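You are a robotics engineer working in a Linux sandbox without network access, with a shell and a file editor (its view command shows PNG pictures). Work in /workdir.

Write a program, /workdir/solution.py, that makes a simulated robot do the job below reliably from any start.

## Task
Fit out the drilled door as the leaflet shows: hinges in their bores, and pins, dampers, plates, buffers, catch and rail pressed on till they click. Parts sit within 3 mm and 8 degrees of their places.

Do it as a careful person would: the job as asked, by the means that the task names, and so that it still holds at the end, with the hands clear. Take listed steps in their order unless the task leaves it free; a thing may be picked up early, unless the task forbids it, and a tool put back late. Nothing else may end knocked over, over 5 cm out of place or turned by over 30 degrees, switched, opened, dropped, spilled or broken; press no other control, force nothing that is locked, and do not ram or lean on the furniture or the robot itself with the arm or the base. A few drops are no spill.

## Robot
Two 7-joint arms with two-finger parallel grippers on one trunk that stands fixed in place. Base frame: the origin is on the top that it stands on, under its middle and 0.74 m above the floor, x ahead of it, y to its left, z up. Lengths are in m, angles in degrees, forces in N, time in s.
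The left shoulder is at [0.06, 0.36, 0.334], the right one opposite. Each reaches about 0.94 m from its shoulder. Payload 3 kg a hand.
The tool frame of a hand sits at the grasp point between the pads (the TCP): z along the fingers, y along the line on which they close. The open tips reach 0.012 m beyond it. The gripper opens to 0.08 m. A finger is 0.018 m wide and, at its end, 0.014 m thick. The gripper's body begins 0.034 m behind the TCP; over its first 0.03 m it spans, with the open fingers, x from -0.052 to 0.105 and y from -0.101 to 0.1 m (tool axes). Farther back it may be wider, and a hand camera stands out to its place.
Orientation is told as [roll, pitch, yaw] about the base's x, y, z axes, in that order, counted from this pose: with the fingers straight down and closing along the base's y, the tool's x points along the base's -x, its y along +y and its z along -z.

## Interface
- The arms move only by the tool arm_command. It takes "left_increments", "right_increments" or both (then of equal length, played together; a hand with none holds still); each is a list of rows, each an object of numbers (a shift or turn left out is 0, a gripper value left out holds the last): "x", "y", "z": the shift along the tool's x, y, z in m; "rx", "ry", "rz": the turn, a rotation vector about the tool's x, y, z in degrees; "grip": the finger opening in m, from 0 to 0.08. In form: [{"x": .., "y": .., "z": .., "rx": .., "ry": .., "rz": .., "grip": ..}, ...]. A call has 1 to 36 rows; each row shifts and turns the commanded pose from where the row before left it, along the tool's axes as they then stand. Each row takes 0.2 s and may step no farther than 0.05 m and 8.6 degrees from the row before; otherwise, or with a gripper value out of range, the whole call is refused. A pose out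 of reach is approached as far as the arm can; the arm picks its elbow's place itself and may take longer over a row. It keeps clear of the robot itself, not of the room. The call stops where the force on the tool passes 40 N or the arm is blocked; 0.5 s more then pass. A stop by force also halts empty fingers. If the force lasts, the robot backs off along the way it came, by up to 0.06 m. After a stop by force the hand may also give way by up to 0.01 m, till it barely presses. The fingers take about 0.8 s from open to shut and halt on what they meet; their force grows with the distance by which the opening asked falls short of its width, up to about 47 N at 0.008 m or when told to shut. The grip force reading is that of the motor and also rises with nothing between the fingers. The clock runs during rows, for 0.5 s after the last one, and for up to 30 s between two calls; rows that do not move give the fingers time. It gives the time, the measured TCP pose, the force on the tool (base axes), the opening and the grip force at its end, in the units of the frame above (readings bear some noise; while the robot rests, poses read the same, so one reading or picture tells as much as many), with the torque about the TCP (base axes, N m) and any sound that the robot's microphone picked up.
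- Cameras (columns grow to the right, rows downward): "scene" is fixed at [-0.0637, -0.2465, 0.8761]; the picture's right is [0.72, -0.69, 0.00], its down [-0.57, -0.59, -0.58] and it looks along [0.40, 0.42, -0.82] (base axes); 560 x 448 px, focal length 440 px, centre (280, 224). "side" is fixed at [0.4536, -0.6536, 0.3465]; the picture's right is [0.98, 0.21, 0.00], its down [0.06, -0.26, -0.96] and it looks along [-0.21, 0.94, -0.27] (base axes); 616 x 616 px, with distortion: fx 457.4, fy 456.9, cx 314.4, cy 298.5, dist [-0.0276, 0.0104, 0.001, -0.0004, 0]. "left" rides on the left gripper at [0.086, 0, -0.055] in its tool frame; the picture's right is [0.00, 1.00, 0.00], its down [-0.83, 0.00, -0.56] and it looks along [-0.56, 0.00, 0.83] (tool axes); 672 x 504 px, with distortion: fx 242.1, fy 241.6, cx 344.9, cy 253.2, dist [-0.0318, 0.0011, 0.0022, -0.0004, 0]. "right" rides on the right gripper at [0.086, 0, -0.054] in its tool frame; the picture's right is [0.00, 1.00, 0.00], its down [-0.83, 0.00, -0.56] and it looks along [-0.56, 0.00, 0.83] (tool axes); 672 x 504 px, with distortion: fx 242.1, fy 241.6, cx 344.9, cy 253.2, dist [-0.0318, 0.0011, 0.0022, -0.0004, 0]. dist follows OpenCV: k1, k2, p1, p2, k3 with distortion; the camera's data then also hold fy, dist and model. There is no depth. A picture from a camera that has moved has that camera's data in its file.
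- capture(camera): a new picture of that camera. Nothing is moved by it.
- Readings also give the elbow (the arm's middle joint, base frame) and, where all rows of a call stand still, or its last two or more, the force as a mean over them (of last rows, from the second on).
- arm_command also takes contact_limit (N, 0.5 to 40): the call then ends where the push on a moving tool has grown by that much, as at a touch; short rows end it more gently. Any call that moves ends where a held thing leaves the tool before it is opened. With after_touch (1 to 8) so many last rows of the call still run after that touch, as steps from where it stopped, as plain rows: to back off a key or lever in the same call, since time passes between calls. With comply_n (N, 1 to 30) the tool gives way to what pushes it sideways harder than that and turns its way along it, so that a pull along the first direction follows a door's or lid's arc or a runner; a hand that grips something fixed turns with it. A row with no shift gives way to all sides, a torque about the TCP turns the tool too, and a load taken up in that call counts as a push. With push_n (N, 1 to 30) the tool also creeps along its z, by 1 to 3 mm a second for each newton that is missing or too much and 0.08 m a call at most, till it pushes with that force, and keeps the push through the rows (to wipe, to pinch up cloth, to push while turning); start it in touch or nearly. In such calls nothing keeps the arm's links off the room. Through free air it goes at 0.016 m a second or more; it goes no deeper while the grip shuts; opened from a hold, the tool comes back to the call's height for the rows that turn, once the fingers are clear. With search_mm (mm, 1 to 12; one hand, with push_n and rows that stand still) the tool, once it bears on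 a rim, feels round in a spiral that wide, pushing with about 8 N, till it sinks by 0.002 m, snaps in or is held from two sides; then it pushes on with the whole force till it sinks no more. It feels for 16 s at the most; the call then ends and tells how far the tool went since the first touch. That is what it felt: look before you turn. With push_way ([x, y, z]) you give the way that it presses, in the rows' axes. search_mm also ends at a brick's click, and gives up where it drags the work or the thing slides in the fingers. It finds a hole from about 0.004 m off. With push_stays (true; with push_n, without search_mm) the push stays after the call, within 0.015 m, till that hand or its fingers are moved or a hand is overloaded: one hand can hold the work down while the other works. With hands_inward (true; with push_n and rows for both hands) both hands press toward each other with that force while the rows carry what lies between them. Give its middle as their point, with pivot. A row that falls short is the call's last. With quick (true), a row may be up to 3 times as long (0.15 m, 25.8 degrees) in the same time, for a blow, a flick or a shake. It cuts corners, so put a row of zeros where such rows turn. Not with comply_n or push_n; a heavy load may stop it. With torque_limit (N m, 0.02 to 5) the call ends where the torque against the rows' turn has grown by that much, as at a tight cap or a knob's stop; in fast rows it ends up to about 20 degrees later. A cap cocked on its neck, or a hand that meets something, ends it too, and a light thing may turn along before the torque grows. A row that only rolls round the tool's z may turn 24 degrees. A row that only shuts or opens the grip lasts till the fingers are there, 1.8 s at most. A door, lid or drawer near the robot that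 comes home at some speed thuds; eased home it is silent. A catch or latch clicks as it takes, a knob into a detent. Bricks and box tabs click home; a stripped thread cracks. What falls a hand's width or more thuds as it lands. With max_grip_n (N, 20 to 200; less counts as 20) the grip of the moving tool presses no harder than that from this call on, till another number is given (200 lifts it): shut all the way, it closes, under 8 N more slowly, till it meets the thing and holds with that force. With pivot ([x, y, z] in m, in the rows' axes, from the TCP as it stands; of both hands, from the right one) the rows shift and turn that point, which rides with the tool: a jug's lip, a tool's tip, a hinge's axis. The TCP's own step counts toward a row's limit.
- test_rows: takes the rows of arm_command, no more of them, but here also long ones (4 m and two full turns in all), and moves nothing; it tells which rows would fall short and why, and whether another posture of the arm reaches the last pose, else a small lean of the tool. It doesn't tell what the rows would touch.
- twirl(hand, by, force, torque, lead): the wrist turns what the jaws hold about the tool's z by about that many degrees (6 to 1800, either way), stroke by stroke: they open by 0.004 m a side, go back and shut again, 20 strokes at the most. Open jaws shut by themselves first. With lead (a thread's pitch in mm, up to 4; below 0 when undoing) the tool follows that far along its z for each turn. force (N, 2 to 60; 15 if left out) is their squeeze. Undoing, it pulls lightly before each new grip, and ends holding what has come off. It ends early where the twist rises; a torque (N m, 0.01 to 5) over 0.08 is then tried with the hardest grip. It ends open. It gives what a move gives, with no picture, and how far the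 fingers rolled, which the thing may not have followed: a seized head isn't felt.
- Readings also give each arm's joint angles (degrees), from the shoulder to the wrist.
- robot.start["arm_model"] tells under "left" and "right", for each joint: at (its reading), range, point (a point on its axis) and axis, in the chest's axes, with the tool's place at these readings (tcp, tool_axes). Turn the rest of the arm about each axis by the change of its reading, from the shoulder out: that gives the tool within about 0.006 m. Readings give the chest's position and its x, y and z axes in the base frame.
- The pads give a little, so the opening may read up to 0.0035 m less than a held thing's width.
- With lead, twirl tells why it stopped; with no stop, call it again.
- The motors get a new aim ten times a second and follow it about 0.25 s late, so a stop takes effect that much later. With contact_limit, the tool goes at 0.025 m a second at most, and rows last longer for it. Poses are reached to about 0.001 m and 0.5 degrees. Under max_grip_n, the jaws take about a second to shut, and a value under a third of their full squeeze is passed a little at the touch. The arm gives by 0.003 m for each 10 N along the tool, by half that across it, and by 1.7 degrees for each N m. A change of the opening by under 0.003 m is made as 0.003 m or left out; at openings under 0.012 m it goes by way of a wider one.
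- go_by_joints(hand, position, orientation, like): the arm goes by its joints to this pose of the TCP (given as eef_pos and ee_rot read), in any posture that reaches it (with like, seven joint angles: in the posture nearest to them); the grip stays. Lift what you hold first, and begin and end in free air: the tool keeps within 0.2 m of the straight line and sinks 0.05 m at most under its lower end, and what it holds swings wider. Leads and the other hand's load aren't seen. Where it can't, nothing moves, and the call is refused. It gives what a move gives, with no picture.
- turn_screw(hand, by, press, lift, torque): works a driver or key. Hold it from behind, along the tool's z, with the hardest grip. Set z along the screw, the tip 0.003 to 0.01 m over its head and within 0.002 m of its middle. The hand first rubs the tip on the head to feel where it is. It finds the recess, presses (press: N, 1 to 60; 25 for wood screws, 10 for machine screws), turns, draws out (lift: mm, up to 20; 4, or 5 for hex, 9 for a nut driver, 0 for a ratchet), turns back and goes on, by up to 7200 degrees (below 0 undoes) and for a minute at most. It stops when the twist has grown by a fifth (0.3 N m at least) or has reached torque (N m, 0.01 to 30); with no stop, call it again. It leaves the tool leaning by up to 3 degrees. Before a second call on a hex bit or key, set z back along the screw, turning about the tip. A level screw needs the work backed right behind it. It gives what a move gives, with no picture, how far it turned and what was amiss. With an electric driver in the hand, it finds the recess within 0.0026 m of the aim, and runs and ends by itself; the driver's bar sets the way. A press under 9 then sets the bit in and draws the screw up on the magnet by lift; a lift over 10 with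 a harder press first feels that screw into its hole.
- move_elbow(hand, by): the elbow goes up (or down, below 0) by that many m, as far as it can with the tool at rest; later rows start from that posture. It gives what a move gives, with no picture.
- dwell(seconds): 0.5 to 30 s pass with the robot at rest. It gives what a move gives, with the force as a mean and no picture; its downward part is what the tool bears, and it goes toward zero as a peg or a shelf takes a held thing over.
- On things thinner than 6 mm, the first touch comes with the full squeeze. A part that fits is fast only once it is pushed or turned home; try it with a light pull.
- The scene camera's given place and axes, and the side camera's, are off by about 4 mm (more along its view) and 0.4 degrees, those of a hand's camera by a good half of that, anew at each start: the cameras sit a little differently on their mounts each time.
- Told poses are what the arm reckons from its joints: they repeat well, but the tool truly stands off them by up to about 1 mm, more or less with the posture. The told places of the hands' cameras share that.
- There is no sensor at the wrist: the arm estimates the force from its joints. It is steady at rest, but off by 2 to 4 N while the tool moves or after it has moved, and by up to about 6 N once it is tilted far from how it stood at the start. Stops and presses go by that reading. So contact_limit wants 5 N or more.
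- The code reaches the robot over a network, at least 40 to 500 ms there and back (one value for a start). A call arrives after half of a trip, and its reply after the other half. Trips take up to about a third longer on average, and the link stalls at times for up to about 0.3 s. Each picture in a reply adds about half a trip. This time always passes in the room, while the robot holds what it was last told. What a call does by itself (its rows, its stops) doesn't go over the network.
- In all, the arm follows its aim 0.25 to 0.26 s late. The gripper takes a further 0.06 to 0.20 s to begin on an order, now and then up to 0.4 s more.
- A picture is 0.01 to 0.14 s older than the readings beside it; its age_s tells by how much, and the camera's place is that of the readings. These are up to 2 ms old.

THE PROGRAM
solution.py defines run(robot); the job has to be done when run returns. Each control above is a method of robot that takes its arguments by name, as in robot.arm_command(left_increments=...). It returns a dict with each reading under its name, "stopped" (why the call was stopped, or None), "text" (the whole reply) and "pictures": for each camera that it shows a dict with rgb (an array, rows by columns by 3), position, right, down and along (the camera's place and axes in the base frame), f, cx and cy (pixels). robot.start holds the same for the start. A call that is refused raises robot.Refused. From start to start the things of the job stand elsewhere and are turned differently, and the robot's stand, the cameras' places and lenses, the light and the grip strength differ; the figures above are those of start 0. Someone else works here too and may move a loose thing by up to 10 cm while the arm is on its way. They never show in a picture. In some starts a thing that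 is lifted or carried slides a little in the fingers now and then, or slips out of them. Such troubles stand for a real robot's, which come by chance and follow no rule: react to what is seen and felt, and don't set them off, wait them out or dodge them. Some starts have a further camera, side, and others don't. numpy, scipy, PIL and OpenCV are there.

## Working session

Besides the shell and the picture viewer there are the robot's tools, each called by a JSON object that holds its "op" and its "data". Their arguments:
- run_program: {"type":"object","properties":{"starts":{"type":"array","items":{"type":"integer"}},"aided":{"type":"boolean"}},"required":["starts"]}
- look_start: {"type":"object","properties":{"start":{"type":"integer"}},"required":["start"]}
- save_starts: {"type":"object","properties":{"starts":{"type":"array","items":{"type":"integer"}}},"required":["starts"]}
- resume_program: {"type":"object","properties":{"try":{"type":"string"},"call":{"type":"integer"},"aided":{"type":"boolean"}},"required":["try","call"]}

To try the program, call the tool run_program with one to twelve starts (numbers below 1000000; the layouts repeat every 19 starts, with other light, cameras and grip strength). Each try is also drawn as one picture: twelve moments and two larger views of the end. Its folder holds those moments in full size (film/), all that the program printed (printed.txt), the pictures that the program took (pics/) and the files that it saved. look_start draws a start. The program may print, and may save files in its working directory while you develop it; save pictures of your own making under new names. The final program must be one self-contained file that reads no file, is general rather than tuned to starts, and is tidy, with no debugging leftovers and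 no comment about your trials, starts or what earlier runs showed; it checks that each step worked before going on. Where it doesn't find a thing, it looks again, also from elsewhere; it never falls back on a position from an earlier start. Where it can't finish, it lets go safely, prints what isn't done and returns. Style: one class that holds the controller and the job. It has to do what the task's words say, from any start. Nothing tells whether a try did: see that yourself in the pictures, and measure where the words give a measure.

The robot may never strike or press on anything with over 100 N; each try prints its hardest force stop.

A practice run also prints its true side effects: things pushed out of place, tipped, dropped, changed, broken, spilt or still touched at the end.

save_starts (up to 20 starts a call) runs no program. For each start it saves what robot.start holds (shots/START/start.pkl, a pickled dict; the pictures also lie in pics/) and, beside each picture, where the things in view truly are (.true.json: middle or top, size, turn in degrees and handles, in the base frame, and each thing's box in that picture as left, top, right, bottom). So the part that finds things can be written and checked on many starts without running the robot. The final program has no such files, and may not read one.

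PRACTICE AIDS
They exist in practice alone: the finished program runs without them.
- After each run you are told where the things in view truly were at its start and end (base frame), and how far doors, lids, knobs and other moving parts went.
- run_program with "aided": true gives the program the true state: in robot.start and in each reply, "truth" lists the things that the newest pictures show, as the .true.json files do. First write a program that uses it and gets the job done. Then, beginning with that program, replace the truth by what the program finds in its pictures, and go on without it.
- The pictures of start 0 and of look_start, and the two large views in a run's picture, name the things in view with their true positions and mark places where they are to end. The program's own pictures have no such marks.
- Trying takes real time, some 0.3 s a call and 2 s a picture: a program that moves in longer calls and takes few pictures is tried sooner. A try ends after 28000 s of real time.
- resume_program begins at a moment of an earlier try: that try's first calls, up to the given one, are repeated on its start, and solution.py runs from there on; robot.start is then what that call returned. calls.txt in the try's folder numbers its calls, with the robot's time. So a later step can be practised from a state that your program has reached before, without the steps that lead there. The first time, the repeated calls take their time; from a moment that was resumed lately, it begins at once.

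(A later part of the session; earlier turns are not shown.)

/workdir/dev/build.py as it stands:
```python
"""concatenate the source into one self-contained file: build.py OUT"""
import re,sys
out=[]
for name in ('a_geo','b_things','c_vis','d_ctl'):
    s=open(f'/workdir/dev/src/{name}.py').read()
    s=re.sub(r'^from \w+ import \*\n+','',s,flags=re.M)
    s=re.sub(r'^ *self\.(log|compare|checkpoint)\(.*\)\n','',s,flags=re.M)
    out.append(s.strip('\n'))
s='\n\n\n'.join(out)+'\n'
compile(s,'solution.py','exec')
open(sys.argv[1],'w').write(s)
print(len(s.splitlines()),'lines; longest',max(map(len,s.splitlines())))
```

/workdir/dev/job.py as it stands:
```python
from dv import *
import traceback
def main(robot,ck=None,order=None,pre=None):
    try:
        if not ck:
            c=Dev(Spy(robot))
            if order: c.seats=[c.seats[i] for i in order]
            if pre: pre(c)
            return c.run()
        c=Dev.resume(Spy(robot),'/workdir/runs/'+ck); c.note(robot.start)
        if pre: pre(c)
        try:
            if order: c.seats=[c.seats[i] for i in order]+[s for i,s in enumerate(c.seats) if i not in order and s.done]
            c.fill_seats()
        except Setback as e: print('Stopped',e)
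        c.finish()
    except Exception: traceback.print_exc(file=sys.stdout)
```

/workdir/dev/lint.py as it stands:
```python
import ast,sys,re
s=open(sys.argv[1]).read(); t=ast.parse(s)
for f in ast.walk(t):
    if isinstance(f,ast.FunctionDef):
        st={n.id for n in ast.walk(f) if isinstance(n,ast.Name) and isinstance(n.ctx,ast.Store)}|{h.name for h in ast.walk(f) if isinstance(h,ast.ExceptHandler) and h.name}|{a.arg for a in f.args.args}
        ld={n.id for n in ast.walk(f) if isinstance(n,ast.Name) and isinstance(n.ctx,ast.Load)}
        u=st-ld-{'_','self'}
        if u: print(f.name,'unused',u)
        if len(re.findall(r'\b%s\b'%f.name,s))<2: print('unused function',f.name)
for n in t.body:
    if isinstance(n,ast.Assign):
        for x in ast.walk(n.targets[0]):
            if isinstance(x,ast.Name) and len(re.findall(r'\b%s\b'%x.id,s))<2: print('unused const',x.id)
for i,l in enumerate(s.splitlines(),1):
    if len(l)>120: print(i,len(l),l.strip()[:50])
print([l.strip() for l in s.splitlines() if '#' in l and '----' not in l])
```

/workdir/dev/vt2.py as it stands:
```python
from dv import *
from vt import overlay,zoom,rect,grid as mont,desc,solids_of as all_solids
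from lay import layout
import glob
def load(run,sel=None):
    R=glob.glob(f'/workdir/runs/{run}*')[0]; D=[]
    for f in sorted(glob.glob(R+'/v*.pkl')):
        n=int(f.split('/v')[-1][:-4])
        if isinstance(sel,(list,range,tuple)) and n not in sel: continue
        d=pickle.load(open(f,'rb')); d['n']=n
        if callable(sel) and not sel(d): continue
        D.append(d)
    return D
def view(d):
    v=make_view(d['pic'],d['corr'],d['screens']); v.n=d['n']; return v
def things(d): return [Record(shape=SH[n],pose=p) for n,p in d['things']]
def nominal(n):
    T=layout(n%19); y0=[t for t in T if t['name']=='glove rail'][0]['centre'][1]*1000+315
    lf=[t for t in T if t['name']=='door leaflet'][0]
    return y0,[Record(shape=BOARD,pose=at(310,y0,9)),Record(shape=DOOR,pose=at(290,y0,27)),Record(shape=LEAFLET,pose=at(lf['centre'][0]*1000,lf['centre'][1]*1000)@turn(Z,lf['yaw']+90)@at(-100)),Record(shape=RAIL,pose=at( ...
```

View /workdir/dev/t.png

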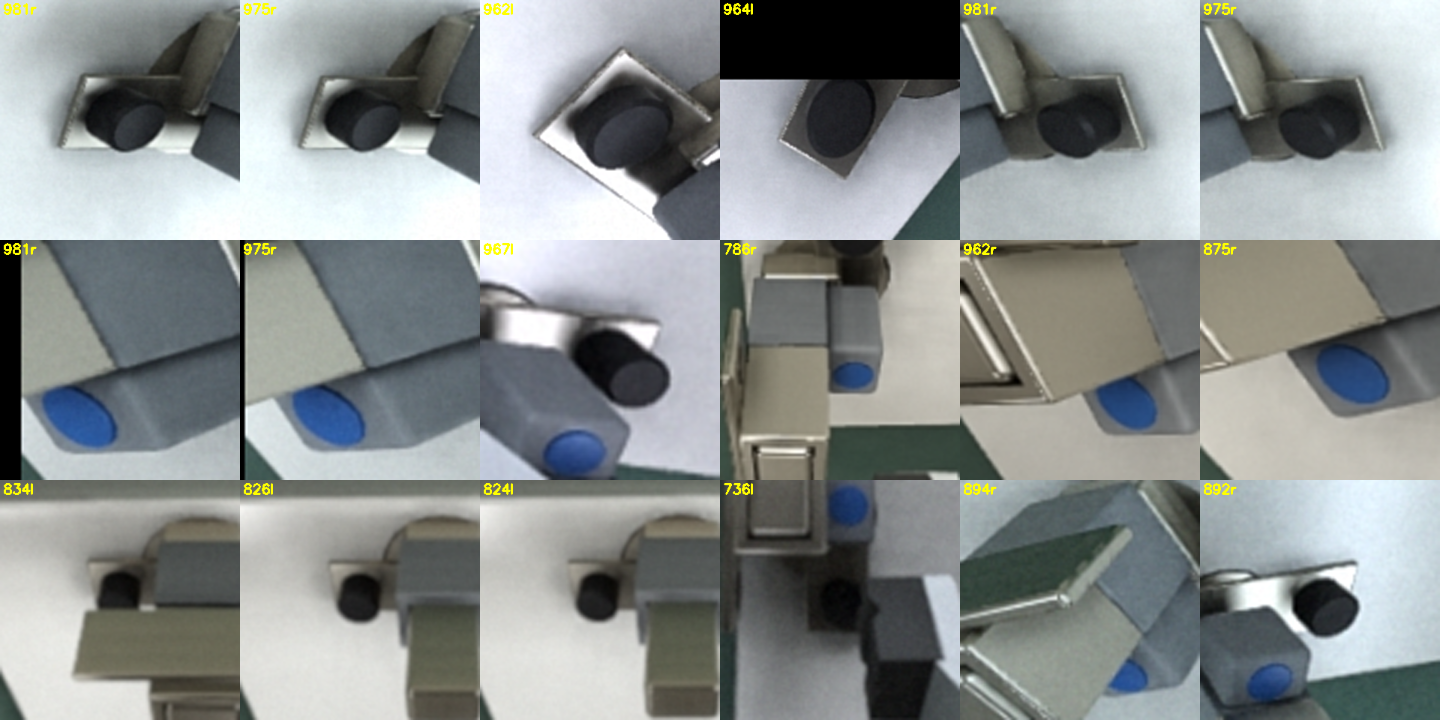

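```bash
cd /workdir && python3 dev/build.py /workdir/solution.py && python3 dev/lint.py /workdir/solution.py; cp solution.py dev/sol_045.py; wc solution.py; diff dev/sol_043.py solution.py
```

```text
1894 lines; longest 120
unused function __init__
['# The rail is fitted with the hand leaning aside and its camera above the bar, so that it sees a post.', '# Any long, straight edge looks like the bar, so the posts count most when the rail is sought.']
  1894  12572 102009 solution.py
834a835
>         self.pins_to_press = [seat for seat in self.seats if seat.shape is PIN]
1745,1746c1746,1747
<     def press(self, seat):
<         """Presses a part that sits on its seat with the fingertips till it clicks."""
---
>     def poise(self, seat):
>         """Brings fingertips over the part on a seat; gives the arm and the tool's pose at which the part is home."""
1750c1751
<         i, clicks = way.cost.argmin(), self.clicks
---
>         i = way.cost.argmin()
1759a1761,1766
>         return arm, home
> 
>     def press(self, seat):
>         """Presses a part that sits on its seat with the fingertips till it clicks."""
>         part, form, clicks = seat.part, seat.shape, self.clicks
>         arm, home = self.poise(seat)
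1791a1799,1809
>     def level_hinge(self):
>         """Presses a pin down once more. This levels its hinge, which pressing on the damper and plate has tipped."""
>         arm, home = self.poise(self.pins_to_press[0])
>         if not self.glide(arm, at(z=-6) @ home, step=2, contact_limit=7):
>             self.push(arm, 28)
>         height = (arm.pose - home)[2, 3]
>         self.lift(arm, 30)
>         if abs(height) > 3:
>             raise Setback("the fingertips miss the pin")
>         self.pins_to_press.pop(0)
> 
1806a1825,1826
>             elif not arm and seat.shape is BUFFER and self.pins_to_press and self.snags < 5:
>                 self.level_hinge()
```

```bash
cd /workdir && sed -n 1740,1894p solution.py
```

```text
            raise Setback("the %s does not go in" % form.name)
        self.withdraw(arm)
        part.seat, seat.part, part.pose = seat, part, self.target(seat)
        seat.done = form is HINGE or self.clicks > clicks
        self.sight_door(arm)

    def poise(self, seat):
        """Brings fingertips over the part on a seat; gives the arm and the tool's pose at which the part is home."""
        part, form = seat.part, seat.shape
        ways = [self.ways(arm, part.pose @ form.symmetry, form.presses, part, 30, pull=0.015) for arm in self.arms]
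        arm, way = min(zip(self.arms, ways), key=lambda pair: pair[1].cost.min())
        i = way.cost.argmin()
        if not np.isfinite(way.cost[i]):
            raise Setback("no way to press the %s" % form.name)
        relative = inv(part.pose) @ way.poses[i] @ form.presses["pose"][i]
        self.make_room(arm)
        self.grip(arm, form.presses["opening"][i])
        self.go_near(arm, at(z=max(form.travel, 20) + 5) @ part.pose @ relative, way.joints[i])
        self.sight_door(arm)
        home = part.pose @ relative
        self.steer(arm, at(z=max(form.travel, 12) + 2) @ home)
        return arm, home

    def press(self, seat):
        """Presses a part that sits on its seat with the fingertips till it clicks."""
        part, form, clicks = seat.part, seat.shape, self.clicks
        arm, home = self.poise(seat)
        missing = self.glide(arm, at(z=-6) @ home, step=2, contact_limit=7) and self.clicks == clicks
        for force in 18, 30:
            if not missing and self.clicks == clicks:
                self.push(arm, force)
        if not missing and self.clicks == clicks and form.shaft:
            self.rock(arm)
        if not missing and self.clicks == clicks:
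            self.glide(arm, at(z=-8) @ arm.pose, step=1)
        height = (arm.pose - home)[2, 3]
        self.lift(arm, max(form.travel, 30))
        seat.done = self.clicks > clicks
        if missing:
            self.lose(part)
        elif not seat.done:
            self.review(seat, height)
        if not seat.done:
            raise Setback("the %s does not click" % form.name)

    def review(self, seat, height):
        """Looks at a part that does not click at this height: it is pressed anew, or else counts as loose again."""
        part, home = seat.part, self.target(seat)
        part.pose = at(z=max(height, 0)) @ home
        _, form, pose = self.examine(part) or (0, part.shape, part.pose)
        square = form is seat.shape and pose[2, 2] > 0.9 and norm(put(pose - home, form.middle)[:2]) < 4
        if form is PLATE and height < 3:
            pose = pose @ form.flip
        elif square and self.snags < 2 and (height < 3 or form is not RAIL):
            part.pose = home
            return
        part.shape, part.pose = form, pose
        self.unseat(part)

    def level_hinge(self):
        """Presses a pin down once more. This levels its hinge, which pressing on the damper and plate has tipped."""
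        arm, home = self.poise(self.pins_to_press[0])
        if not self.glide(arm, at(z=-6) @ home, step=2, contact_limit=7):
            self.push(arm, 28)
        height = (arm.pose - home)[2, 3]
        self.lift(arm, 30)
        if abs(height) > 3:
            raise Setback("the fingertips miss the pin")
        self.pins_to_press.pop(0)

    # ------------------------------------------------------------ the job

    def holder(self):
        return next((arm for arm in self.arms if arm.load), None)

    def advance(self, seat):
        """Does the next thing that brings a part home to the seat."""
        arm = self.holder()
        if self.door_in_doubt:
            self.find_door(arm or self.handiest(centre(self.door)))
        elif self.mislaid and not arm:
            self.look_round(seat)
        else:
            if seat.part:
                self.press(seat)
            elif not arm and seat.shape is BUFFER and self.pins_to_press and self.snags < 5:
                self.level_hinge()
            elif not arm:
                self.fetch(seat)
            elif arm.load.shape is not seat.shape:
                self.put_down(arm)
            elif arm.load.next == FITTING:
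                self.insert(arm, seat)
            elif arm.load.next == PASSING:
                self.hand_over(arm, seat)
            else:
                self.put_down(arm)
            self.snags = 0

    def fill_seats(self):
        """Works on the seats in their order, and changes the approach when setbacks recur."""
        while seat := next((seat for seat in self.seats if not seat.done), None):
            seat.steps += 1
            if seat.steps > 80 or self.snags > 28:
                raise Setback("the %s cannot be brought home" % seat.shape.name)
            try:
                self.advance(seat)
            except (Setback, self.robot.Refused) as reason:
                self.snags += 1
                print("Trying again:", reason)
                if self.holder() and self.snags % 4 == 0:
                    part = self.holder().load
                    part.next = {FITTING: MOVING, MOVING: PASSING, PASSING: FITTING}[part.next]

    def persist(self, action, *arguments):
        for tries_left in 2, 1, 0:
            try:
                return action(*arguments)
            except Setback:
                if not tries_left:
                    raise

    def let_go(self, arm):
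        """Lays down what the hand still holds, or at least lowers it till it bears."""
        try:
            self.persist(self.put_down, arm)
        except Setback:
            if arm.load:
                self.glide(arm, at(z=-min(arm.pose[2, 3], 170)) @ arm.pose, step=5, contact_limit=6)
                self.withdraw(arm)

    def run(self):
        try:
            self.persist(self.find_workplace)
            for arm in self.arms:
                self.persist(self.calibrate, arm)
            self.persist(self.survey_table)
            self.fill_seats()
        except (Setback, self.robot.Refused) as reason:
            print("Stopped:", reason)
        self.finish()

    def finish(self):
        for action, arm in product((self.let_go, self.park), self.arms):
            try:
                if arm.load or action == self.park:
                    self.persist(action, arm)
            except (Setback, self.robot.Refused) as reason:
                print("While clearing the hands:", reason)
        missing = [seat.shape.name for seat in self.seats if not seat.done]
        print("Not fitted: " + ", ".join(missing) if missing else "The door is fitted out.")


def run(robot):
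    DoorFitter(robot).run()
```

{"op": "run_program", "data": {"starts": [1023,1024,1025,1026,1027,1028,1029,1030,1031,1032,1033,1034], "aided": false}}

```text
start 1023: the program ran to its end; ended at 1630 s after 995 calls; force stops 0; side effects: none; picture: runs/045_start1023/film.png
truly, at the start (base frame, m): cup hinge middle [0.528, 0.485, 0.016], turned -74.0 degrees; cup hinge middle [0.325, 0.345, 0.044], turned -90.0 degrees; hinge damper middle [0.402, 0.337, 0.02], turned -108.0 degrees; cross plate middle [0.236, 0.34, 0.021], turned -90.0 degrees; hinge damper middle [0.203, 0.464, 0.02], turned -97.0 degrees; cross plate middle [0.264, 0.449, 0.021], turned 127.0 degrees; locking pin middle [0.195, -0.145, 0.024], turned -90.0 degrees; locking pin middle [0.332, -0.118, 0.015], turned 6.0 degrees; locking pin middle [0.287, -0.145, 0.024], turned -90.0 degrees; locking pin middle [0.196, -0.184, 0.015], turned 36.0 degrees; door buffer middle [0.21, -0.311, 0.007], turned -51.0 degrees; door buffer middle [0.338, -0.28, 0.016], turned 127.0 degrees; catch button middle [0.127, -0.249, 0.011], turned 18.0 degrees; glove rail middle [0.31, -0.22, 0.04], turned 0.0 degrees; door leaflet middle [0.577, 0.106, 0.133], turned -92.0 degrees; green kit board middle [0.31, 0.095, 0.013], turned -90.0 degrees
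truly, at the end (base frame, m): cup hinge middle [0.379, -0.009, 0.05], turned -90.0 degrees; cup hinge middle [0.379, 0.201, 0.05], turned -90.0 degrees; hinge damper middle [0.381, 0.201, 0.048], turned -89.0 degrees; cross plate middle [0.389, 0.201, 0.072], turned -91.0 degrees; hinge damper middle [0.382, -0.009, 0.048], turned -89.0 degrees; cross plate middle [0.389, -0.009, 0.072], turned -90.0 degrees; locking pin middle [0.373, -0.033, 0.028], turned -46.0 degrees; locking pin middle [0.373, 0.015, 0.028], turned -63.0 degrees; locking pin middle [0.373, 0.177, 0.028], turned 86.0 degrees; door buffer middle [0.202, -0.06, 0.028], turned 83.0 degrees; door buffer middle [0.201, 0.25, 0.028], turned 90.0 degrees; catch button middle [0.204, 0.095, 0.026], turned 65.0 degrees; glove rail middle [0.267, 0.095, 0.042], turned -90.0 degrees; chopstick middle [0.176, -0.67, 0.002], turned -90.0 degrees; chopstick middle [0.16, -0.67, 0.002], turned -90.0 degrees; spoon middle [0.12, -0.669, 0.003], turned -90.0 degrees
truly, parts that move: brown pizza box right front ear turns from 90 (shut) to 0 (open) degrees: -0 at the start, -0 to -0 on the way, -0 at the end
Trying again: the damper has slid in the fingers
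Trying again: the damper cannot be fitted as it is held
Trying again: the hands cannot meet
Trying again: the hands cannot meet
Trying again: the damper cannot be fitted as it is held
Trying again: no free way for the left arm
The door is fitted out.

start 1024: the program ran to its end; ended at 1985 s after 1100 calls; force stops 0; side effects: none; picture: runs/045_start1024/film.png
truly, at the start (base frame, m): cup hinge middle [0.52, 0.372, 0.035], turned -180.0 degrees; cup hinge middle [0.347, 0.378, 0.044], turned 91.0 degrees; hinge damper middle [0.298, 0.519, 0.011], turned -164.0 degrees; cross plate middle [0.236, 0.34, 0.021], turned -90.0 degrees; hinge damper middle [0.219, 0.501, 0.011], turned -151.0 degrees; cross plate middle [0.147, 0.486, 0.01], turned 32.0 degrees; locking pin middle [0.345, -0.109, 0.015], turned 117.0 degrees; locking pin middle [0.206, -0.178, 0.015], turned 38.0 degrees; locking pin middle [0.242, -0.18, 0.015], turned 105.0 degrees; locking pin middle [0.131, -0.189, 0.006], turned 32.0 degrees; door buffer middle [0.346, -0.314, 0.007], turned 165.0 degrees; door buffer middle [0.297, -0.318, 0.007], turned 31.0 degrees; catch button middle [0.231, -0.291, 0.011], turned -132.0 degrees; glove rail middle [0.31, -0.22, 0.04], turned 0.0 degrees; door leaflet middle [0.565, 0.095, 0.133], turned -90.0 degrees; green kit board middle [0.31, 0.095, 0.013], turned -90.0 degrees
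truly, at the end (base frame, m): cup hinge middle [0.38, -0.01, 0.05], turned -89.0 degrees; cup hinge middle [0.379, 0.2, 0.05], turned -89.0 degrees; hinge damper middle [0.382, -0.01, 0.048], turned -89.0 degrees; cross plate middle [0.39, 0.2, 0.072], turned -89.0 degrees; hinge damper middle [0.382, 0.2, 0.048], turned -89.0 degrees; cross plate middle [0.39, -0.01, 0.072], turned -90.0 degrees; locking pin middle [0.373, 0.224, 0.028], turned -127.0 degrees; locking pin middle [0.373, 0.014, 0.028], turned 8.0 degrees; locking pin middle [0.373, -0.034, 0.028], turned 91.0 degrees; locking pin middle [0.373, 0.176, 0.028], turned -166.0 degrees; door buffer middle [0.202, 0.25, 0.028], turned 102.0 degrees; door buffer middle [0.202, -0.06, 0.028], turned 102.0 degrees; catch button middle [0.204, 0.095, 0.026], turned 152.0 degrees; glove rail middle [0.267, 0.095, 0.042], turned -90.0 degrees; chopstick middle [0.176, -0.67, 0.002], turned -90.0 degrees; chopstick middle [0.16, -0.67, 0.002], turned -90.0 degrees
Trying again: no free way for the right arm
Trying again: no free way for the left arm
Trying again: the right hand is stopped on its way
The door is fitted out.

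start 1025: the program ran to its end; ended at 2042 s after 1134 calls; force stops 1, the hardest at 42 N; side effects: none; picture: runs/045_start1025/film.png
truly, at the start (base frame, m): cup hinge middle [0.511, 0.43, 0.035], turned 27.0 degrees; cup hinge middle [0.336, 0.374, 0.044], turned 82.0 degrees; hinge damper middle [0.311, 0.487, 0.016], turned -170.0 degrees; cross plate middle [0.236, 0.34, 0.021], turned -90.0 degrees; hinge damper middle [0.349, 0.537, 0.011], turned 80.0 degrees; cross plate middle [0.209, 0.432, 0.021], turned -52.0 degrees; locking pin middle [0.187, -0.175, 0.015], turned -164.0 degrees; locking pin middle [0.226, -0.182, 0.015], turned 164.0 degrees; locking pin middle [0.259, -0.191, 0.015], turned -140.0 degrees; locking pin middle [0.336, -0.17, 0.015], turned 118.0 degrees; door buffer middle [0.281, -0.286, 0.016], turned -31.0 degrees; door buffer middle [0.329, -0.296, 0.007], turned -86.0 degrees; catch button middle [0.429, -0.239, 0.02], turned -27.0 degrees; glove rail middle [0.31, -0.22, 0.04], turned 0.0 degrees; door leaflet middle [0.577, 0.104, 0.133], turned -89.0 degrees; green kit board middle [0.31, 0.095, 0.013], turned -90.0 degrees
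truly, at the end (base frame, m): cup hinge middle [0.379, -0.008, 0.05], turned -90.0 degrees; cup hinge middle [0.379, 0.202, 0.05], turned -90.0 degrees; hinge damper middle [0.381, -0.008, 0.048], turned -89.0 degrees; cross plate middle [0.389, 0.202, 0.072], turned -91.0 degrees; hinge damper middle [0.381, 0.202, 0.048], turned -90.0 degrees; cross plate middle [0.389, -0.008, 0.072], turned -91.0 degrees; locking pin middle [0.373, 0.178, 0.028], turned 50.0 degrees; locking pin middle [0.373, -0.032, 0.028], turned 64.0 degrees; locking pin middle [0.373, 0.226, 0.028], turned -38.0 degrees; locking pin middle [0.373, 0.016, 0.028], turned -141.0 degrees; door buffer middle [0.201, 0.252, 0.028], turned 154.0 degrees; door buffer middle [0.202, -0.058, 0.028], turned 34.0 degrees; catch button middle [0.203, 0.097, 0.026], turned 63.0 degrees; glove rail middle [0.266, 0.097, 0.042], turned -90.0 degrees; chopstick middle [0.176, -0.67, 0.002], turned -90.0 degrees; chopstick middle [0.16, -0.67, 0.002], turned -90.0 degrees
Trying again: the pin has slipped away
Trying again: the pin has slipped away
Trying again: no damper within reach
Trying again: the plate has slipped away
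Trying again: the plate does not click
The door is fitted out.

start 1026: the program ran to its end; ended at 1681 s after 964 calls; force stops 1, the hardest at 41 N; side effects: none; picture: runs/045_start1026/film.png
truly, at the start (base frame, m): cup hinge middle [0.205, 0.635, 0.016], turned 27.0 degrees; cup hinge middle [0.325, 0.445, 0.044], turned -90.0 degrees; hinge damper middle [0.451, 0.583, 0.018], turned -39.0 degrees; cross plate middle [0.236, 0.44, 0.021], turned -90.0 degrees; hinge damper middle [0.433, 0.322, 0.02], turned 163.0 degrees; cross plate middle [0.13, 0.549, 0.01], turned 106.0 degrees; locking pin middle [0.231, -0.09, 0.015], turned 60.0 degrees; locking pin middle [0.34, -0.014, 0.015], turned 76.0 degrees; locking pin middle [0.287, -0.045, 0.024], turned -90.0 degrees; locking pin middle [0.295, -0.093, 0.015], turned 136.0 degrees; door buffer middle [0.307, -0.149, 0.016], turned 79.0 degrees; door buffer middle [0.492, -0.085, 0.007], turned -121.0 degrees; catch button middle [0.271, -0.171, 0.02], turned -100.0 degrees; glove rail middle [0.31, -0.12, 0.04], turned 0.0 degrees; door leaflet middle [0.565, 0.195, 0.133], turned -90.0 degrees; green kit board middle [0.31, 0.195, 0.013], turned -90.0 degrees
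truly, at the end (base frame, m): cup hinge middle [0.38, 0.091, 0.05], turned -91.0 degrees; cup hinge middle [0.38, 0.301, 0.05], turned -90.0 degrees; hinge damper middle [0.382, 0.091, 0.048], turned -91.0 degrees; cross plate middle [0.39, 0.301, 0.072], turned -90.0 degrees; hinge damper middle [0.382, 0.301, 0.048], turned -90.0 degrees; cross plate middle [0.39, 0.091, 0.072], turned -90.0 degrees; locking pin middle [0.373, 0.277, 0.028], turned 90.0 degrees; locking pin middle [0.373, 0.325, 0.028], turned -54.0 degrees; locking pin middle [0.374, 0.115, 0.028], turned -44.0 degrees; locking pin middle [0.374, 0.067, 0.028], turned 94.0 degrees; door buffer middle [0.202, 0.351, 0.028], turned 162.0 degrees; door buffer middle [0.202, 0.041, 0.028], turned 150.0 degrees; catch button middle [0.204, 0.196, 0.026], turned 141.0 degrees; glove rail middle [0.267, 0.196, 0.042], turned -90.0 degrees; chopstick middle [0.176, -0.57, 0.002], turned -90.0 degrees; chopstick middle [0.16, -0.57, 0.002], turned -90.0 degrees
Trying again: the plate does not click
The door is fitted out.

start 1027: the program ran to its end; ended at 1736 s after 1011 calls; force stops 0; side effects: none; picture: runs/045_start1027/film.png
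truly, at the start (base frame, m): cup hinge middle [0.406, 0.508, 0.044], turned 116.0 degrees; cup hinge middle [0.325, 0.445, 0.044], turned -90.0 degrees; hinge damper middle [0.309, 0.544, 0.02], turned 105.0 degrees; cross plate middle [0.236, 0.44, 0.021], turned -90.0 degrees; hinge damper middle [0.378, 0.643, 0.011], turned 23.0 degrees; cross plate middle [0.115, 0.614, 0.012], turned 144.0 degrees; locking pin middle [0.195, -0.045, 0.024], turned -90.0 degrees; locking pin middle [0.204, -0.079, 0.015], turned 32.0 degrees; locking pin middle [0.262, -0.087, 0.015], turned 22.0 degrees; locking pin middle [0.321, -0.009, 0.015], turned 60.0 degrees; door buffer middle [0.438, 0.003, 0.016], turned 154.0 degrees; door buffer middle [0.256, -0.156, 0.016], turned 67.0 degrees; catch button middle [0.101, -0.179, 0.009], turned 95.0 degrees; glove rail middle [0.31, -0.12, 0.04], turned 0.0 degrees; door leaflet middle [0.579, 0.187, 0.133], turned -92.0 degrees; green kit board middle [0.31, 0.195, 0.013], turned -90.0 degrees
truly, at the end (base frame, m): cup hinge middle [0.379, 0.3, 0.05], turned -90.0 degrees; cup hinge middle [0.38, 0.091, 0.05], turned -90.0 degrees; hinge damper middle [0.383, 0.091, 0.048], turned -91.0 degrees; cross plate middle [0.389, 0.3, 0.072], turned -90.0 degrees; hinge damper middle [0.381, 0.3, 0.048], turned -90.0 degrees; cross plate middle [0.391, 0.09, 0.072], turned -90.0 degrees; locking pin middle [0.374, 0.067, 0.028], turned -150.0 degrees; locking pin middle [0.374, 0.115, 0.028], turned -68.0 degrees; locking pin middle [0.373, 0.277, 0.028], turned 86.0 degrees; locking pin middle [0.373, 0.325, 0.028], turned -87.0 degrees; door buffer middle [0.201, 0.35, 0.028], turned 169.0 degrees; door buffer middle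 [0.203, 0.04, 0.028], turned 54.0 degrees; catch button middle [0.204, 0.195, 0.026], turned -35.0 degrees; glove rail middle [0.267, 0.195, 0.042], turned -90.0 degrees; chopstick middle [0.176, -0.57, 0.002], turned -90.0 degrees; chopstick middle [0.16, -0.57, 0.002], turned -90.0 degrees
Trying again: the left hand is stopped on its way
Trying again: the left hand is stopped on its way
The door is fitted out.

start 1028: the program ran to its end; ended at 1656 s after 954 calls; force stops 0; side effects: none; picture: runs/045_start1028/film.png
truly, at the start (base frame, m): cup hinge middle [0.484, 0.429, 0.035], turned 140.0 degrees; cup hinge middle [0.358, 0.231, 0.044], turned 98.0 degrees; hinge damper middle [0.346, 0.449, 0.011], turned 136.0 degrees; cross plate middle [0.242, 0.279, 0.021], turned 21.0 degrees; hinge damper middle [0.359, 0.365, 0.02], turned -141.0 degrees; cross plate middle [0.46, 0.281, 0.021], turned 61.0 degrees; locking pin middle [0.315, -0.28, 0.015], turned -91.0 degrees; locking pin middle [0.331, -0.215, 0.015], turned -92.0 degrees; locking pin middle [0.206, -0.287, 0.015], turned 167.0 degrees; locking pin middle [0.275, -0.292, 0.015], turned -118.0 degrees; door buffer middle [0.438, -0.047, 0.016], turned -105.0 degrees; door buffer middle [0.421, -0.286, 0.016], turned 166.0 degrees; catch button middle [0.332, -0.397, 0.011], turned 89.0 degrees; glove rail middle [0.31, -0.32, 0.04], turned 0.0 degrees; door leaflet middle [0.571, -0.014, 0.133], turned -90.0 degrees; drilled door middle [0.29, -0.005, 0.018], turned -90.0 degrees
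truly, at the end (base frame, m): cup hinge middle [0.379, -0.11, 0.05], turned -91.0 degrees; cup hinge middle [0.379, 0.1, 0.05], turned -90.0 degrees; hinge damper middle [0.381, -0.11, 0.048], turned -91.0 degrees; cross plate middle [0.389, -0.11, 0.072], turned -91.0 degrees; hinge damper middle [0.381, 0.1, 0.048], turned -90.0 degrees; cross plate middle [0.389, 0.1, 0.072], turned -90.0 degrees; locking pin middle [0.373, -0.086, 0.028], turned -104.0 degrees; locking pin middle [0.373, 0.076, 0.028], turned 73.0 degrees; locking pin middle [0.373, -0.134, 0.028], turned 60.0 degrees; locking pin middle [0.373, 0.124, 0.028], turned -126.0 degrees; door buffer middle [0.201, 0.15, 0.028], turned -150.0 degrees; door buffer middle [0.201, -0.16, 0.028], turned -45.0 degrees; catch button middle [0.203, -0.005, 0.026], turned 165.0 degrees; glove rail middle [0.266, -0.005, 0.042], turned -90.0 degrees; chopstick middle [0.176, -0.77, 0.002], turned -90.0 degrees; chopstick middle [0.16, -0.77, 0.002], turned -90.0 degrees
Trying again: the pin has been moved
Trying again: the buffer has slipped away
The door is fitted out.

start 1029: the program ran to its end; ended at 1593 s after 883 calls; force stops 1, the hardest at 40 N; side effects: none; picture: runs/045_start1029/film.png
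truly, at the start (base frame, m): cup hinge middle [0.305, 0.364, 0.035], turned 69.0 degrees; cup hinge middle [0.325, 0.145, 0.044], turned -90.0 degrees; hinge damper middle [0.503, 0.346, 0.011], turned -67.0 degrees; cross plate middle [0.236, 0.14, 0.021], turned -90.0 degrees; hinge damper middle [0.411, 0.218, 0.02], turned 32.0 degrees; cross plate middle [0.221, 0.245, 0.021], turned -166.0 degrees; locking pin middle [0.352, -0.313, 0.015], turned -83.0 degrees; locking pin middle [0.321, -0.378, 0.015], turned -115.0 degrees; locking pin middle [0.207, -0.381, 0.015], turned 157.0 degrees; locking pin middle [0.333, -0.345, 0.024], turned -90.0 degrees; door buffer middle [0.487, -0.368, 0.007], turned -150.0 degrees; door buffer middle [0.289, -0.518, 0.01], turned 19.0 degrees; catch button middle [0.367, -0.494, 0.011], turned 9.0 degrees; glove rail middle [0.31, -0.42, 0.04], turned 0.0 degrees; door leaflet middle [0.581, -0.099, 0.133], turned -91.0 degrees; green kit board middle [0.31, -0.105, 0.013], turned -90.0 degrees
truly, at the end (base frame, m): cup hinge middle [0.38, -0.211, 0.05], turned -90.0 degrees; cup hinge middle [0.38, -0.001, 0.05], turned -90.0 degrees; hinge damper middle [0.382, -0.211, 0.048], turned -90.0 degrees; cross plate middle [0.39, -0.211, 0.072], turned -90.0 degrees; hinge damper middle [0.383, -0.001, 0.048], turned -90.0 degrees; cross plate middle [0.391, -0.001, 0.072], turned -90.0 degrees; locking pin middle [0.374, 0.023, 0.028], turned -127.0 degrees; locking pin middle [0.373, -0.187, 0.028], turned -64.0 degrees; locking pin middle [0.374, -0.025, 0.028], turned 41.0 degrees; locking pin middle [0.373, -0.235, 0.028], turned 90.0 degrees; door buffer middle [0.202, -0.261, 0.028], turned -75.0 degrees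; door buffer middle [0.202, 0.049, 0.028], turned 160.0 degrees; catch button middle [0.204, -0.106, 0.026], turned 114.0 degrees; glove rail middle [0.267, -0.106, 0.042], turned 90.0 degrees
Trying again: the plate has been moved
Trying again: the plate is not where it was
The door is fitted out.

start 1030: the program ran to its end; ended at 1782 s after 1001 calls; force stops 0; side effects: none; picture: runs/045_start1030/film.png
truly, at the start (base frame, m): cup hinge middle [0.43, 0.299, 0.044], turned -81.0 degrees; cup hinge middle [0.325, 0.295, 0.044], turned -90.0 degrees; hinge damper middle [0.44, 0.404, 0.02], turned -15.0 degrees; cross plate middle [0.25, 0.319, 0.021], turned -18.0 degrees; hinge damper middle [0.362, 0.48, 0.011], turned -127.0 degrees; cross plate middle [0.319, 0.426, 0.021], turned 159.0 degrees; locking pin middle [0.136, -0.248, 0.006], turned 93.0 degrees; locking pin middle [0.241, -0.195, 0.024], turned -90.0 degrees; locking pin middle [0.258, -0.229, 0.015], turned -118.0 degrees; locking pin middle [0.32, -0.242, 0.015], turned 14.0 degrees; door buffer middle [0.383, -0.299, 0.016], turned -136.0 degrees; door buffer middle [0.273, -0.319, 0.016], turned -29.0 degrees; catch button middle [0.218, -0.314, 0.02], turned 174.0 degrees; glove rail middle [0.31, -0.27, 0.04], turned 0.0 degrees; door leaflet middle [0.583, 0.071, 0.133], turned -91.0 degrees
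truly, at the end (base frame, m): cup hinge middle [0.379, 0.149, 0.05], turned -89.0 degrees; cup hinge middle [0.379, -0.061, 0.05], turned -89.0 degrees; hinge damper middle [0.382, -0.061, 0.048], turned -89.0 degrees; cross plate middle [0.389, 0.15, 0.072], turned -89.0 degrees; hinge damper middle [0.381, 0.15, 0.048], turned -89.0 degrees; cross plate middle [0.389, -0.06, 0.072], turned -89.0 degrees; locking pin middle [0.373, 0.126, 0.028], turned 65.0 degrees; locking pin middle [0.373, -0.036, 0.028], turned -85.0 degrees; locking pin middle [0.373, -0.084, 0.028], turned 74.0 degrees; door buffer middle [0.201, 0.199, 0.028], turned 7.0 degrees; door buffer middle [0.202, -0.111, 0.028], turned -17.0 degrees; catch button middle [0.204, 0.044, 0.026], turned 143.0 degrees; glove rail middle [0.267, 0.045, 0.042], turned -90.0 degrees; chopstick middle [0.176, -0.72, 0.002], turned -90.0 degrees; chopstick middle [0.16, -0.72, 0.002], turned -90.0 degrees
truly, parts that move: brown pizza box right front ear turns from 90 (shut) to 0 (open) degrees: -0 at the start, -0 to -0 on the way, -0 at the end
Trying again: the plate has slid in the fingers
Trying again: the plate cannot be fitted as it is held
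Trying again: the hands cannot meet
Trying again: the hands cannot meet
Trying again: the fingers do not close on the buffer
Trying again: the hands cannot meet
Trying again: the hands cannot meet
Trying again: the buffer is not seen between the fingers
Trying again: the hands cannot meet
Trying again: the buffer cannot be fitted as it is held
Trying again: no free way for the right arm
The door is fitted out.

start 1031: the program ran to its end; ended at 1988 s after 994 calls; force stops 0; side effects: none; picture: runs/045_start1031/film.png
truly, at the start (base frame, m): cup hinge middle [0.211, 0.521, 0.044], turned -74.0 degrees; cup hinge middle [0.327, 0.482, 0.044], turned 89.0 degrees; hinge damper middle [0.574, 0.454, 0.011], turned -99.0 degrees; cross plate middle [0.236, 0.44, 0.021], turned -90.0 degrees; hinge damper middle [0.274, 0.641, 0.011], turned 169.0 degrees; cross plate middle [0.447, 0.569, 0.021], turned -76.0 degrees; locking pin middle [0.342, -0.074, 0.015], turned 124.0 degrees; locking pin middle [0.326, -0.02, 0.015], turned 26.0 degrees; locking pin middle [0.184, -0.072, 0.015], turned 98.0 degrees; locking pin middle [0.141, -0.101, 0.006], turned -141.0 degrees; door buffer middle [0.385, -0.173, 0.016], turned 165.0 degrees; door buffer middle [0.437, -0.148, 0.016], turned 84.0 degrees; catch button middle [0.326, -0.2, 0.011], turned 151.0 degrees; glove rail middle [0.31, -0.12, 0.04], turned 0.0 degrees; door leaflet middle [0.576, 0.205, 0.133], turned -92.0 degrees; green kit board middle [0.31, 0.195, 0.013], turned -90.0 degrees
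truly, at the end (base frame, m): cup hinge middle [0.38, 0.091, 0.05], turned -89.0 degrees; cup hinge middle [0.379, 0.3, 0.05], turned -90.0 degrees; hinge damper middle [0.381, 0.3, 0.048], turned -90.0 degrees; cross plate middle [0.389, 0.3, 0.072], turned -90.0 degrees; hinge damper middle [0.382, 0.091, 0.048], turned -89.0 degrees; cross plate middle [0.39, 0.091, 0.072], turned -89.0 degrees; locking pin middle [0.373, 0.325, 0.028], turned -78.0 degrees; locking pin middle [0.373, 0.277, 0.028], turned 63.0 degrees; locking pin middle [0.374, 0.067, 0.028], turned 41.0 degrees; locking pin middle [0.373, 0.115, 0.028], turned 58.0 degrees; door buffer middle [0.202, 0.04, 0.028], turned 136.0 degrees; door buffer middle [0.201, 0.35, 0.028], turned -168.0 degrees; catch button middle [0.204, 0.195, 0.026], turned -29.0 degrees; glove rail middle [0.267, 0.195, 0.042], turned -90.0 degrees; chopstick middle [0.176, -0.57, 0.002], turned -90.0 degrees; chopstick middle [0.16, -0.57, 0.002], turned -90.0 degrees
Trying again: no place to look from
Trying again: the hinge has slipped away
Trying again: no free way for the left arm
The door is fitted out.

start 1032: the program ran to its end; ended at 2083 s after 1204 calls; force stops 1, the hardest at 40 N; side effects: none; picture: runs/045_start1032/film.png
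truly, at the start (base frame, m): cup hinge middle [0.405, 0.538, 0.016], turned -14.0 degrees; cup hinge middle [0.325, 0.345, 0.044], turned -90.0 degrees; hinge damper middle [0.513, 0.381, 0.011], turned 145.0 degrees; cross plate middle [0.236, 0.34, 0.021], turned -90.0 degrees; hinge damper middle [0.27, 0.403, 0.02], turned 114.0 degrees; cross plate middle [0.226, 0.488, 0.017], turned -75.0 degrees; locking pin middle [0.328, -0.173, 0.015], turned 74.0 degrees; locking pin middle [0.176, -0.188, 0.015], turned -169.0 degrees; locking pin middle [0.287, -0.145, 0.024], turned -90.0 degrees; locking pin middle [0.238, -0.186, 0.015], turned 52.0 degrees; door buffer middle [0.525, -0.14, 0.007], turned 159.0 degrees; door buffer middle [0.431, 0.03, 0.016], turned 43.0 degrees; catch button middle [0.188, -0.253, 0.02], turned 134.0 degrees; glove rail middle [0.31, -0.22, 0.04], turned 0.0 degrees; door leaflet middle [0.587, 0.126, 0.133], turned -90.0 degrees; green kit board middle [0.31, 0.095, 0.013], turned -90.0 degrees
truly, at the end (base frame, m): cup hinge middle [0.379, -0.007, 0.05], turned -89.0 degrees; cup hinge middle [0.379, 0.203, 0.05], turned -90.0 degrees; hinge damper middle [0.382, -0.007, 0.048], turned -90.0 degrees; cross plate middle [0.39, -0.007, 0.072], turned -90.0 degrees; hinge damper middle [0.381, 0.203, 0.048], turned -89.0 degrees; cross plate middle [0.389, 0.203, 0.072], turned -90.0 degrees; locking pin middle [0.373, -0.031, 0.028], turned 45.0 degrees; locking pin middle [0.373, 0.227, 0.028], turned -48.0 degrees; locking pin middle [0.373, 0.017, 0.028], turned -151.0 degrees; locking pin middle [0.373, 0.179, 0.028], turned 88.0 degrees; door buffer middle [0.202, -0.057, 0.028], turned -39.0 degrees; door buffer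 middle [0.201, 0.253, 0.028], turned 56.0 degrees; catch button middle [0.203, 0.098, 0.026], turned -1.0 degrees; glove rail middle [0.266, 0.098, 0.042], turned -90.0 degrees; chopstick middle [0.176, -0.67, 0.002], turned -90.0 degrees; chopstick middle [0.16, -0.67, 0.002], turned -90.0 degrees
Trying again: the buffer has slid in the fingers
Trying again: the buffer cannot be fitted as it is held
Trying again: the hands cannot meet
Trying again: the hands cannot meet
Trying again: the buffer cannot be fitted as it is held
Trying again: no free way for the right arm
Trying again: the buffer has slipped away
Trying again: the hands cannot meet
Trying again: the buffer has slipped away
The door is fitted out.

start 1033: the program ran to its end; ended at 1543 s after 917 calls; force stops 0; side effects: none; picture: runs/045_start1033/film.png
truly, at the start (base frame, m): cup hinge middle [0.404, 0.327, 0.044], turned 18.0 degrees; cup hinge middle [0.325, 0.295, 0.044], turned -90.0 degrees; hinge damper middle [0.243, 0.498, 0.011], turned -132.0 degrees; cross plate middle [0.236, 0.29, 0.021], turned -90.0 degrees; hinge damper middle [0.462, 0.422, 0.02], turned -67.0 degrees; cross plate middle [0.278, 0.361, 0.021], turned -23.0 degrees; locking pin middle [0.195, -0.195, 0.024], turned -90.0 degrees; locking pin middle [0.223, -0.236, 0.015], turned 18.0 degrees; locking pin middle [0.258, -0.243, 0.015], turned 80.0 degrees; locking pin middle [0.352, -0.169, 0.015], turned -7.0 degrees; door buffer middle [0.35, -0.313, 0.016], turned 38.0 degrees; door buffer middle [0.487, -0.211, 0.007], turned -129.0 degrees; catch button middle [0.398, -0.312, 0.02], turned -179.0 degrees; glove rail middle [0.31, -0.27, 0.04], turned 0.0 degrees; door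 leaflet middle [0.576, 0.057, 0.133], turned -89.0 degrees; drilled door middle [0.29, 0.045, 0.018], turned -90.0 degrees
truly, at the end (base frame, m): cup hinge middle [0.379, 0.149, 0.05], turned -91.0 degrees; cup hinge middle [0.379, -0.06, 0.05], turned -90.0 degrees; cross plate middle [0.389, -0.06, 0.072], turned -90.0 degrees; hinge damper middle [0.382, -0.06, 0.048], turned -90.0 degrees; cross plate middle [0.39, 0.149, 0.072], turned -91.0 degrees; locking pin middle [0.373, 0.173, 0.028], turned 45.0 degrees; locking pin middle [0.373, -0.037, 0.028], turned -50.0 degrees; locking pin middle [0.373, -0.085, 0.028], turned 85.0 degrees; locking pin middle [0.373, 0.125, 0.028], turned 93.0 degrees; door buffer middle [0.202, 0.2, 0.028], turned -17.0 degrees; door buffer middle [0.201, -0.11, 0.028], turned -20.0 degrees; catch button middle [0.204, 0.045, 0.026], turned -88.0 degrees; glove rail middle [0.267, 0.045, 0.042], turned -90.0 degrees; chopstick middle [0.176, -0.72, 0.002], turned -90.0 degrees; chopstick middle [0.16, -0.72, 0.002], turned -90.0 degrees
Trying again: no free way for the right arm
The door is fitted out.

start 1034: the program ran to its end; ended at 1844 s after 1076 calls; force stops 0; side effects: none; picture: runs/045_start1034/film.png
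truly, at the start (base frame, m): cup hinge middle [0.383, 0.437, 0.044], turned 33.0 degrees; cup hinge middle [0.325, 0.345, 0.044], turned -90.0 degrees; hinge damper middle [0.434, 0.265, 0.02], turned -25.0 degrees; cross plate middle [0.236, 0.34, 0.021], turned -90.0 degrees; hinge damper middle [0.258, 0.534, 0.011], turned 84.0 degrees; cross plate middle [0.21, 0.454, 0.021], turned -123.0 degrees; locking pin middle [0.164, -0.19, 0.015], turned 173.0 degrees; locking pin middle [0.348, -0.187, 0.015], turned -72.0 degrees; locking pin middle [0.234, -0.181, 0.015], turned 34.0 degrees; locking pin middle [0.325, -0.117, 0.015], turned -174.0 degrees; door buffer middle [0.432, -0.007, 0.016], turned -20.0 degrees; door buffer middle [0.275, -0.277, 0.016], turned -159.0 degrees; catch button middle [0.351, -0.307, 0.011], turned 56.0 degrees; glove rail middle [0.31, -0.22, 0.04], turned 0.0 degrees; door leaflet middle [0.587, 0.091, 0.133], turned -90.0 degrees; green kit board middle [0.31, 0.095, 0.013], turned -90.0 degrees
truly, at the end (base frame, m): cup hinge middle [0.379, -0.008, 0.05], turned -90.0 degrees; cup hinge middle [0.378, 0.202, 0.05], turned -89.0 degrees; hinge damper middle [0.381, 0.202, 0.048], turned -90.0 degrees; cross plate middle [0.389, -0.008, 0.072], turned -89.0 degrees; hinge damper middle [0.381, -0.008, 0.048], turned -90.0 degrees; cross plate middle [0.388, 0.202, 0.072], turned -88.0 degrees; locking pin middle [0.372, 0.178, 0.028], turned 44.0 degrees; locking pin middle [0.372, 0.226, 0.028], turned -68.0 degrees; locking pin middle [0.373, 0.016, 0.028], turned -36.0 degrees; locking pin middle [0.373, -0.032, 0.028], turned -137.0 degrees; door buffer middle [0.201, 0.251, 0.028], turned 30.0 degrees; door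 buffer middle [0.201, -0.059, 0.028], turned -155.0 degrees; catch button middle [0.203, 0.096, 0.026], turned -110.0 degrees; glove rail middle [0.266, 0.097, 0.042], turned -90.0 degrees; chopstick middle [0.176, -0.67, 0.002], turned -90.0 degrees; chopstick middle [0.16, -0.67, 0.002], turned -90.0 degrees
Trying again: the hinge does not go in
Trying again: the pin has slipped away
Trying again: the pin has slipped away
The door is fitted out.
```

```bash
cd /workdir/dev && cat u4.py; sed -n 1,60p u1.py; ls ../runs/045_start1023 ../runs/045_start1023/film; ls ../runs/045_start1023/pics | tail -5
```

```text
from u1 import *
ims=[]
for run,pts in (('043_start1012',([373,115,35],[373,276,35],[373,324,35])),('043_start1014',([372,175,35],)),('043_start1017',([372,223,35],)),('043_start1022',([372,223,35],))):
    last=upics(run)[-1][0]
    for pt in pts: ims+=[cv2.resize(i,(240,240)) for i in crops(run,pt,last-330,last,3,70,best=True)]
save(ims,w=6)
from vt2 import *
import json
from PIL import Image
def upics(run):
    R='/workdir/runs/%s/pics/'%run; out=[]
    for f in glob.glob(R+'*.json'):
        b=f.split('/')[-1][:-5]; n,cam=b.split('_')[:2]
        if cam in('left','right'): out.append((int(n),cam,f))
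    return sorted(out)
def uview(f,corr=np.eye(4)):
    d=json.load(open(f)); d['rgb']=np.array(Image.open(f[:-5]+'.png').convert('RGB'))
    return make_view(d,corr,np.zeros((0,4,4)))
def crops(run,pt,lo,hi,count=8,size=110,out='t.png',best=True):
    pt=np.array(pt,float); C=[]
    for n,cam,f in upics(run):
        if lo<=n<=hi:
            d=json.load(open(f)); o=np.array(d['position'])*1000; w=pt-o
            if w@d['along']>0.55*norm(w): C.append((norm(w) if best else -n,n,cam,f))
    ims=[]
    for _,n,cam,f in sorted(C):
        v=uview(f); p=project(v,pt[None])[0].astype(int)
        if not(20<p[0]<650 and 20<p[1]<480): continue
        h=int(size/2*sharpness(v,pt))
        im=np.pad(v.rgb.astype(np.uint8),((h,h),(h,h),(0,0)))[p[1]:p[1]+2*h,p[0]:p[0]+2*h]
        im=cv2.resize(im,(320,320),interpolation=cv2.INTER_CUBIC); cv2.putText(im,'%d%s'%(n,cam[0]),(4,18),0,.6,(255,255,0),2); ims.append(im)
        if len(ims)==count: break
    return ims
def save(ims,out='t.png',w=4):
    while len(ims)%w: ims.append(ims[0]*0)
    cv2.imwrite(out,np.vstack([np.hstack(ims[i:i+w]) for i in range(0,len(ims),w)])[...,::-1])
if __name__=='__main__':
    save(crops('042_start1004',[440,335,22],200,500,8,150))
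../runs/045_start1023:
calls.txt
film
film.png
pics
printed.txt
solution.py

../runs/045_start1023/film:
00_0s.png
01_37s.png
02_84s.png
03_172s.png
04_270s.png
05_375s.png
06_579s.png
07_800s.png
08_988s.png
09_1156s.png
10_1425s.png
11_1630s.png
992_right.png
994_right.json
994_right.png
996_right.json
996_right.png
```

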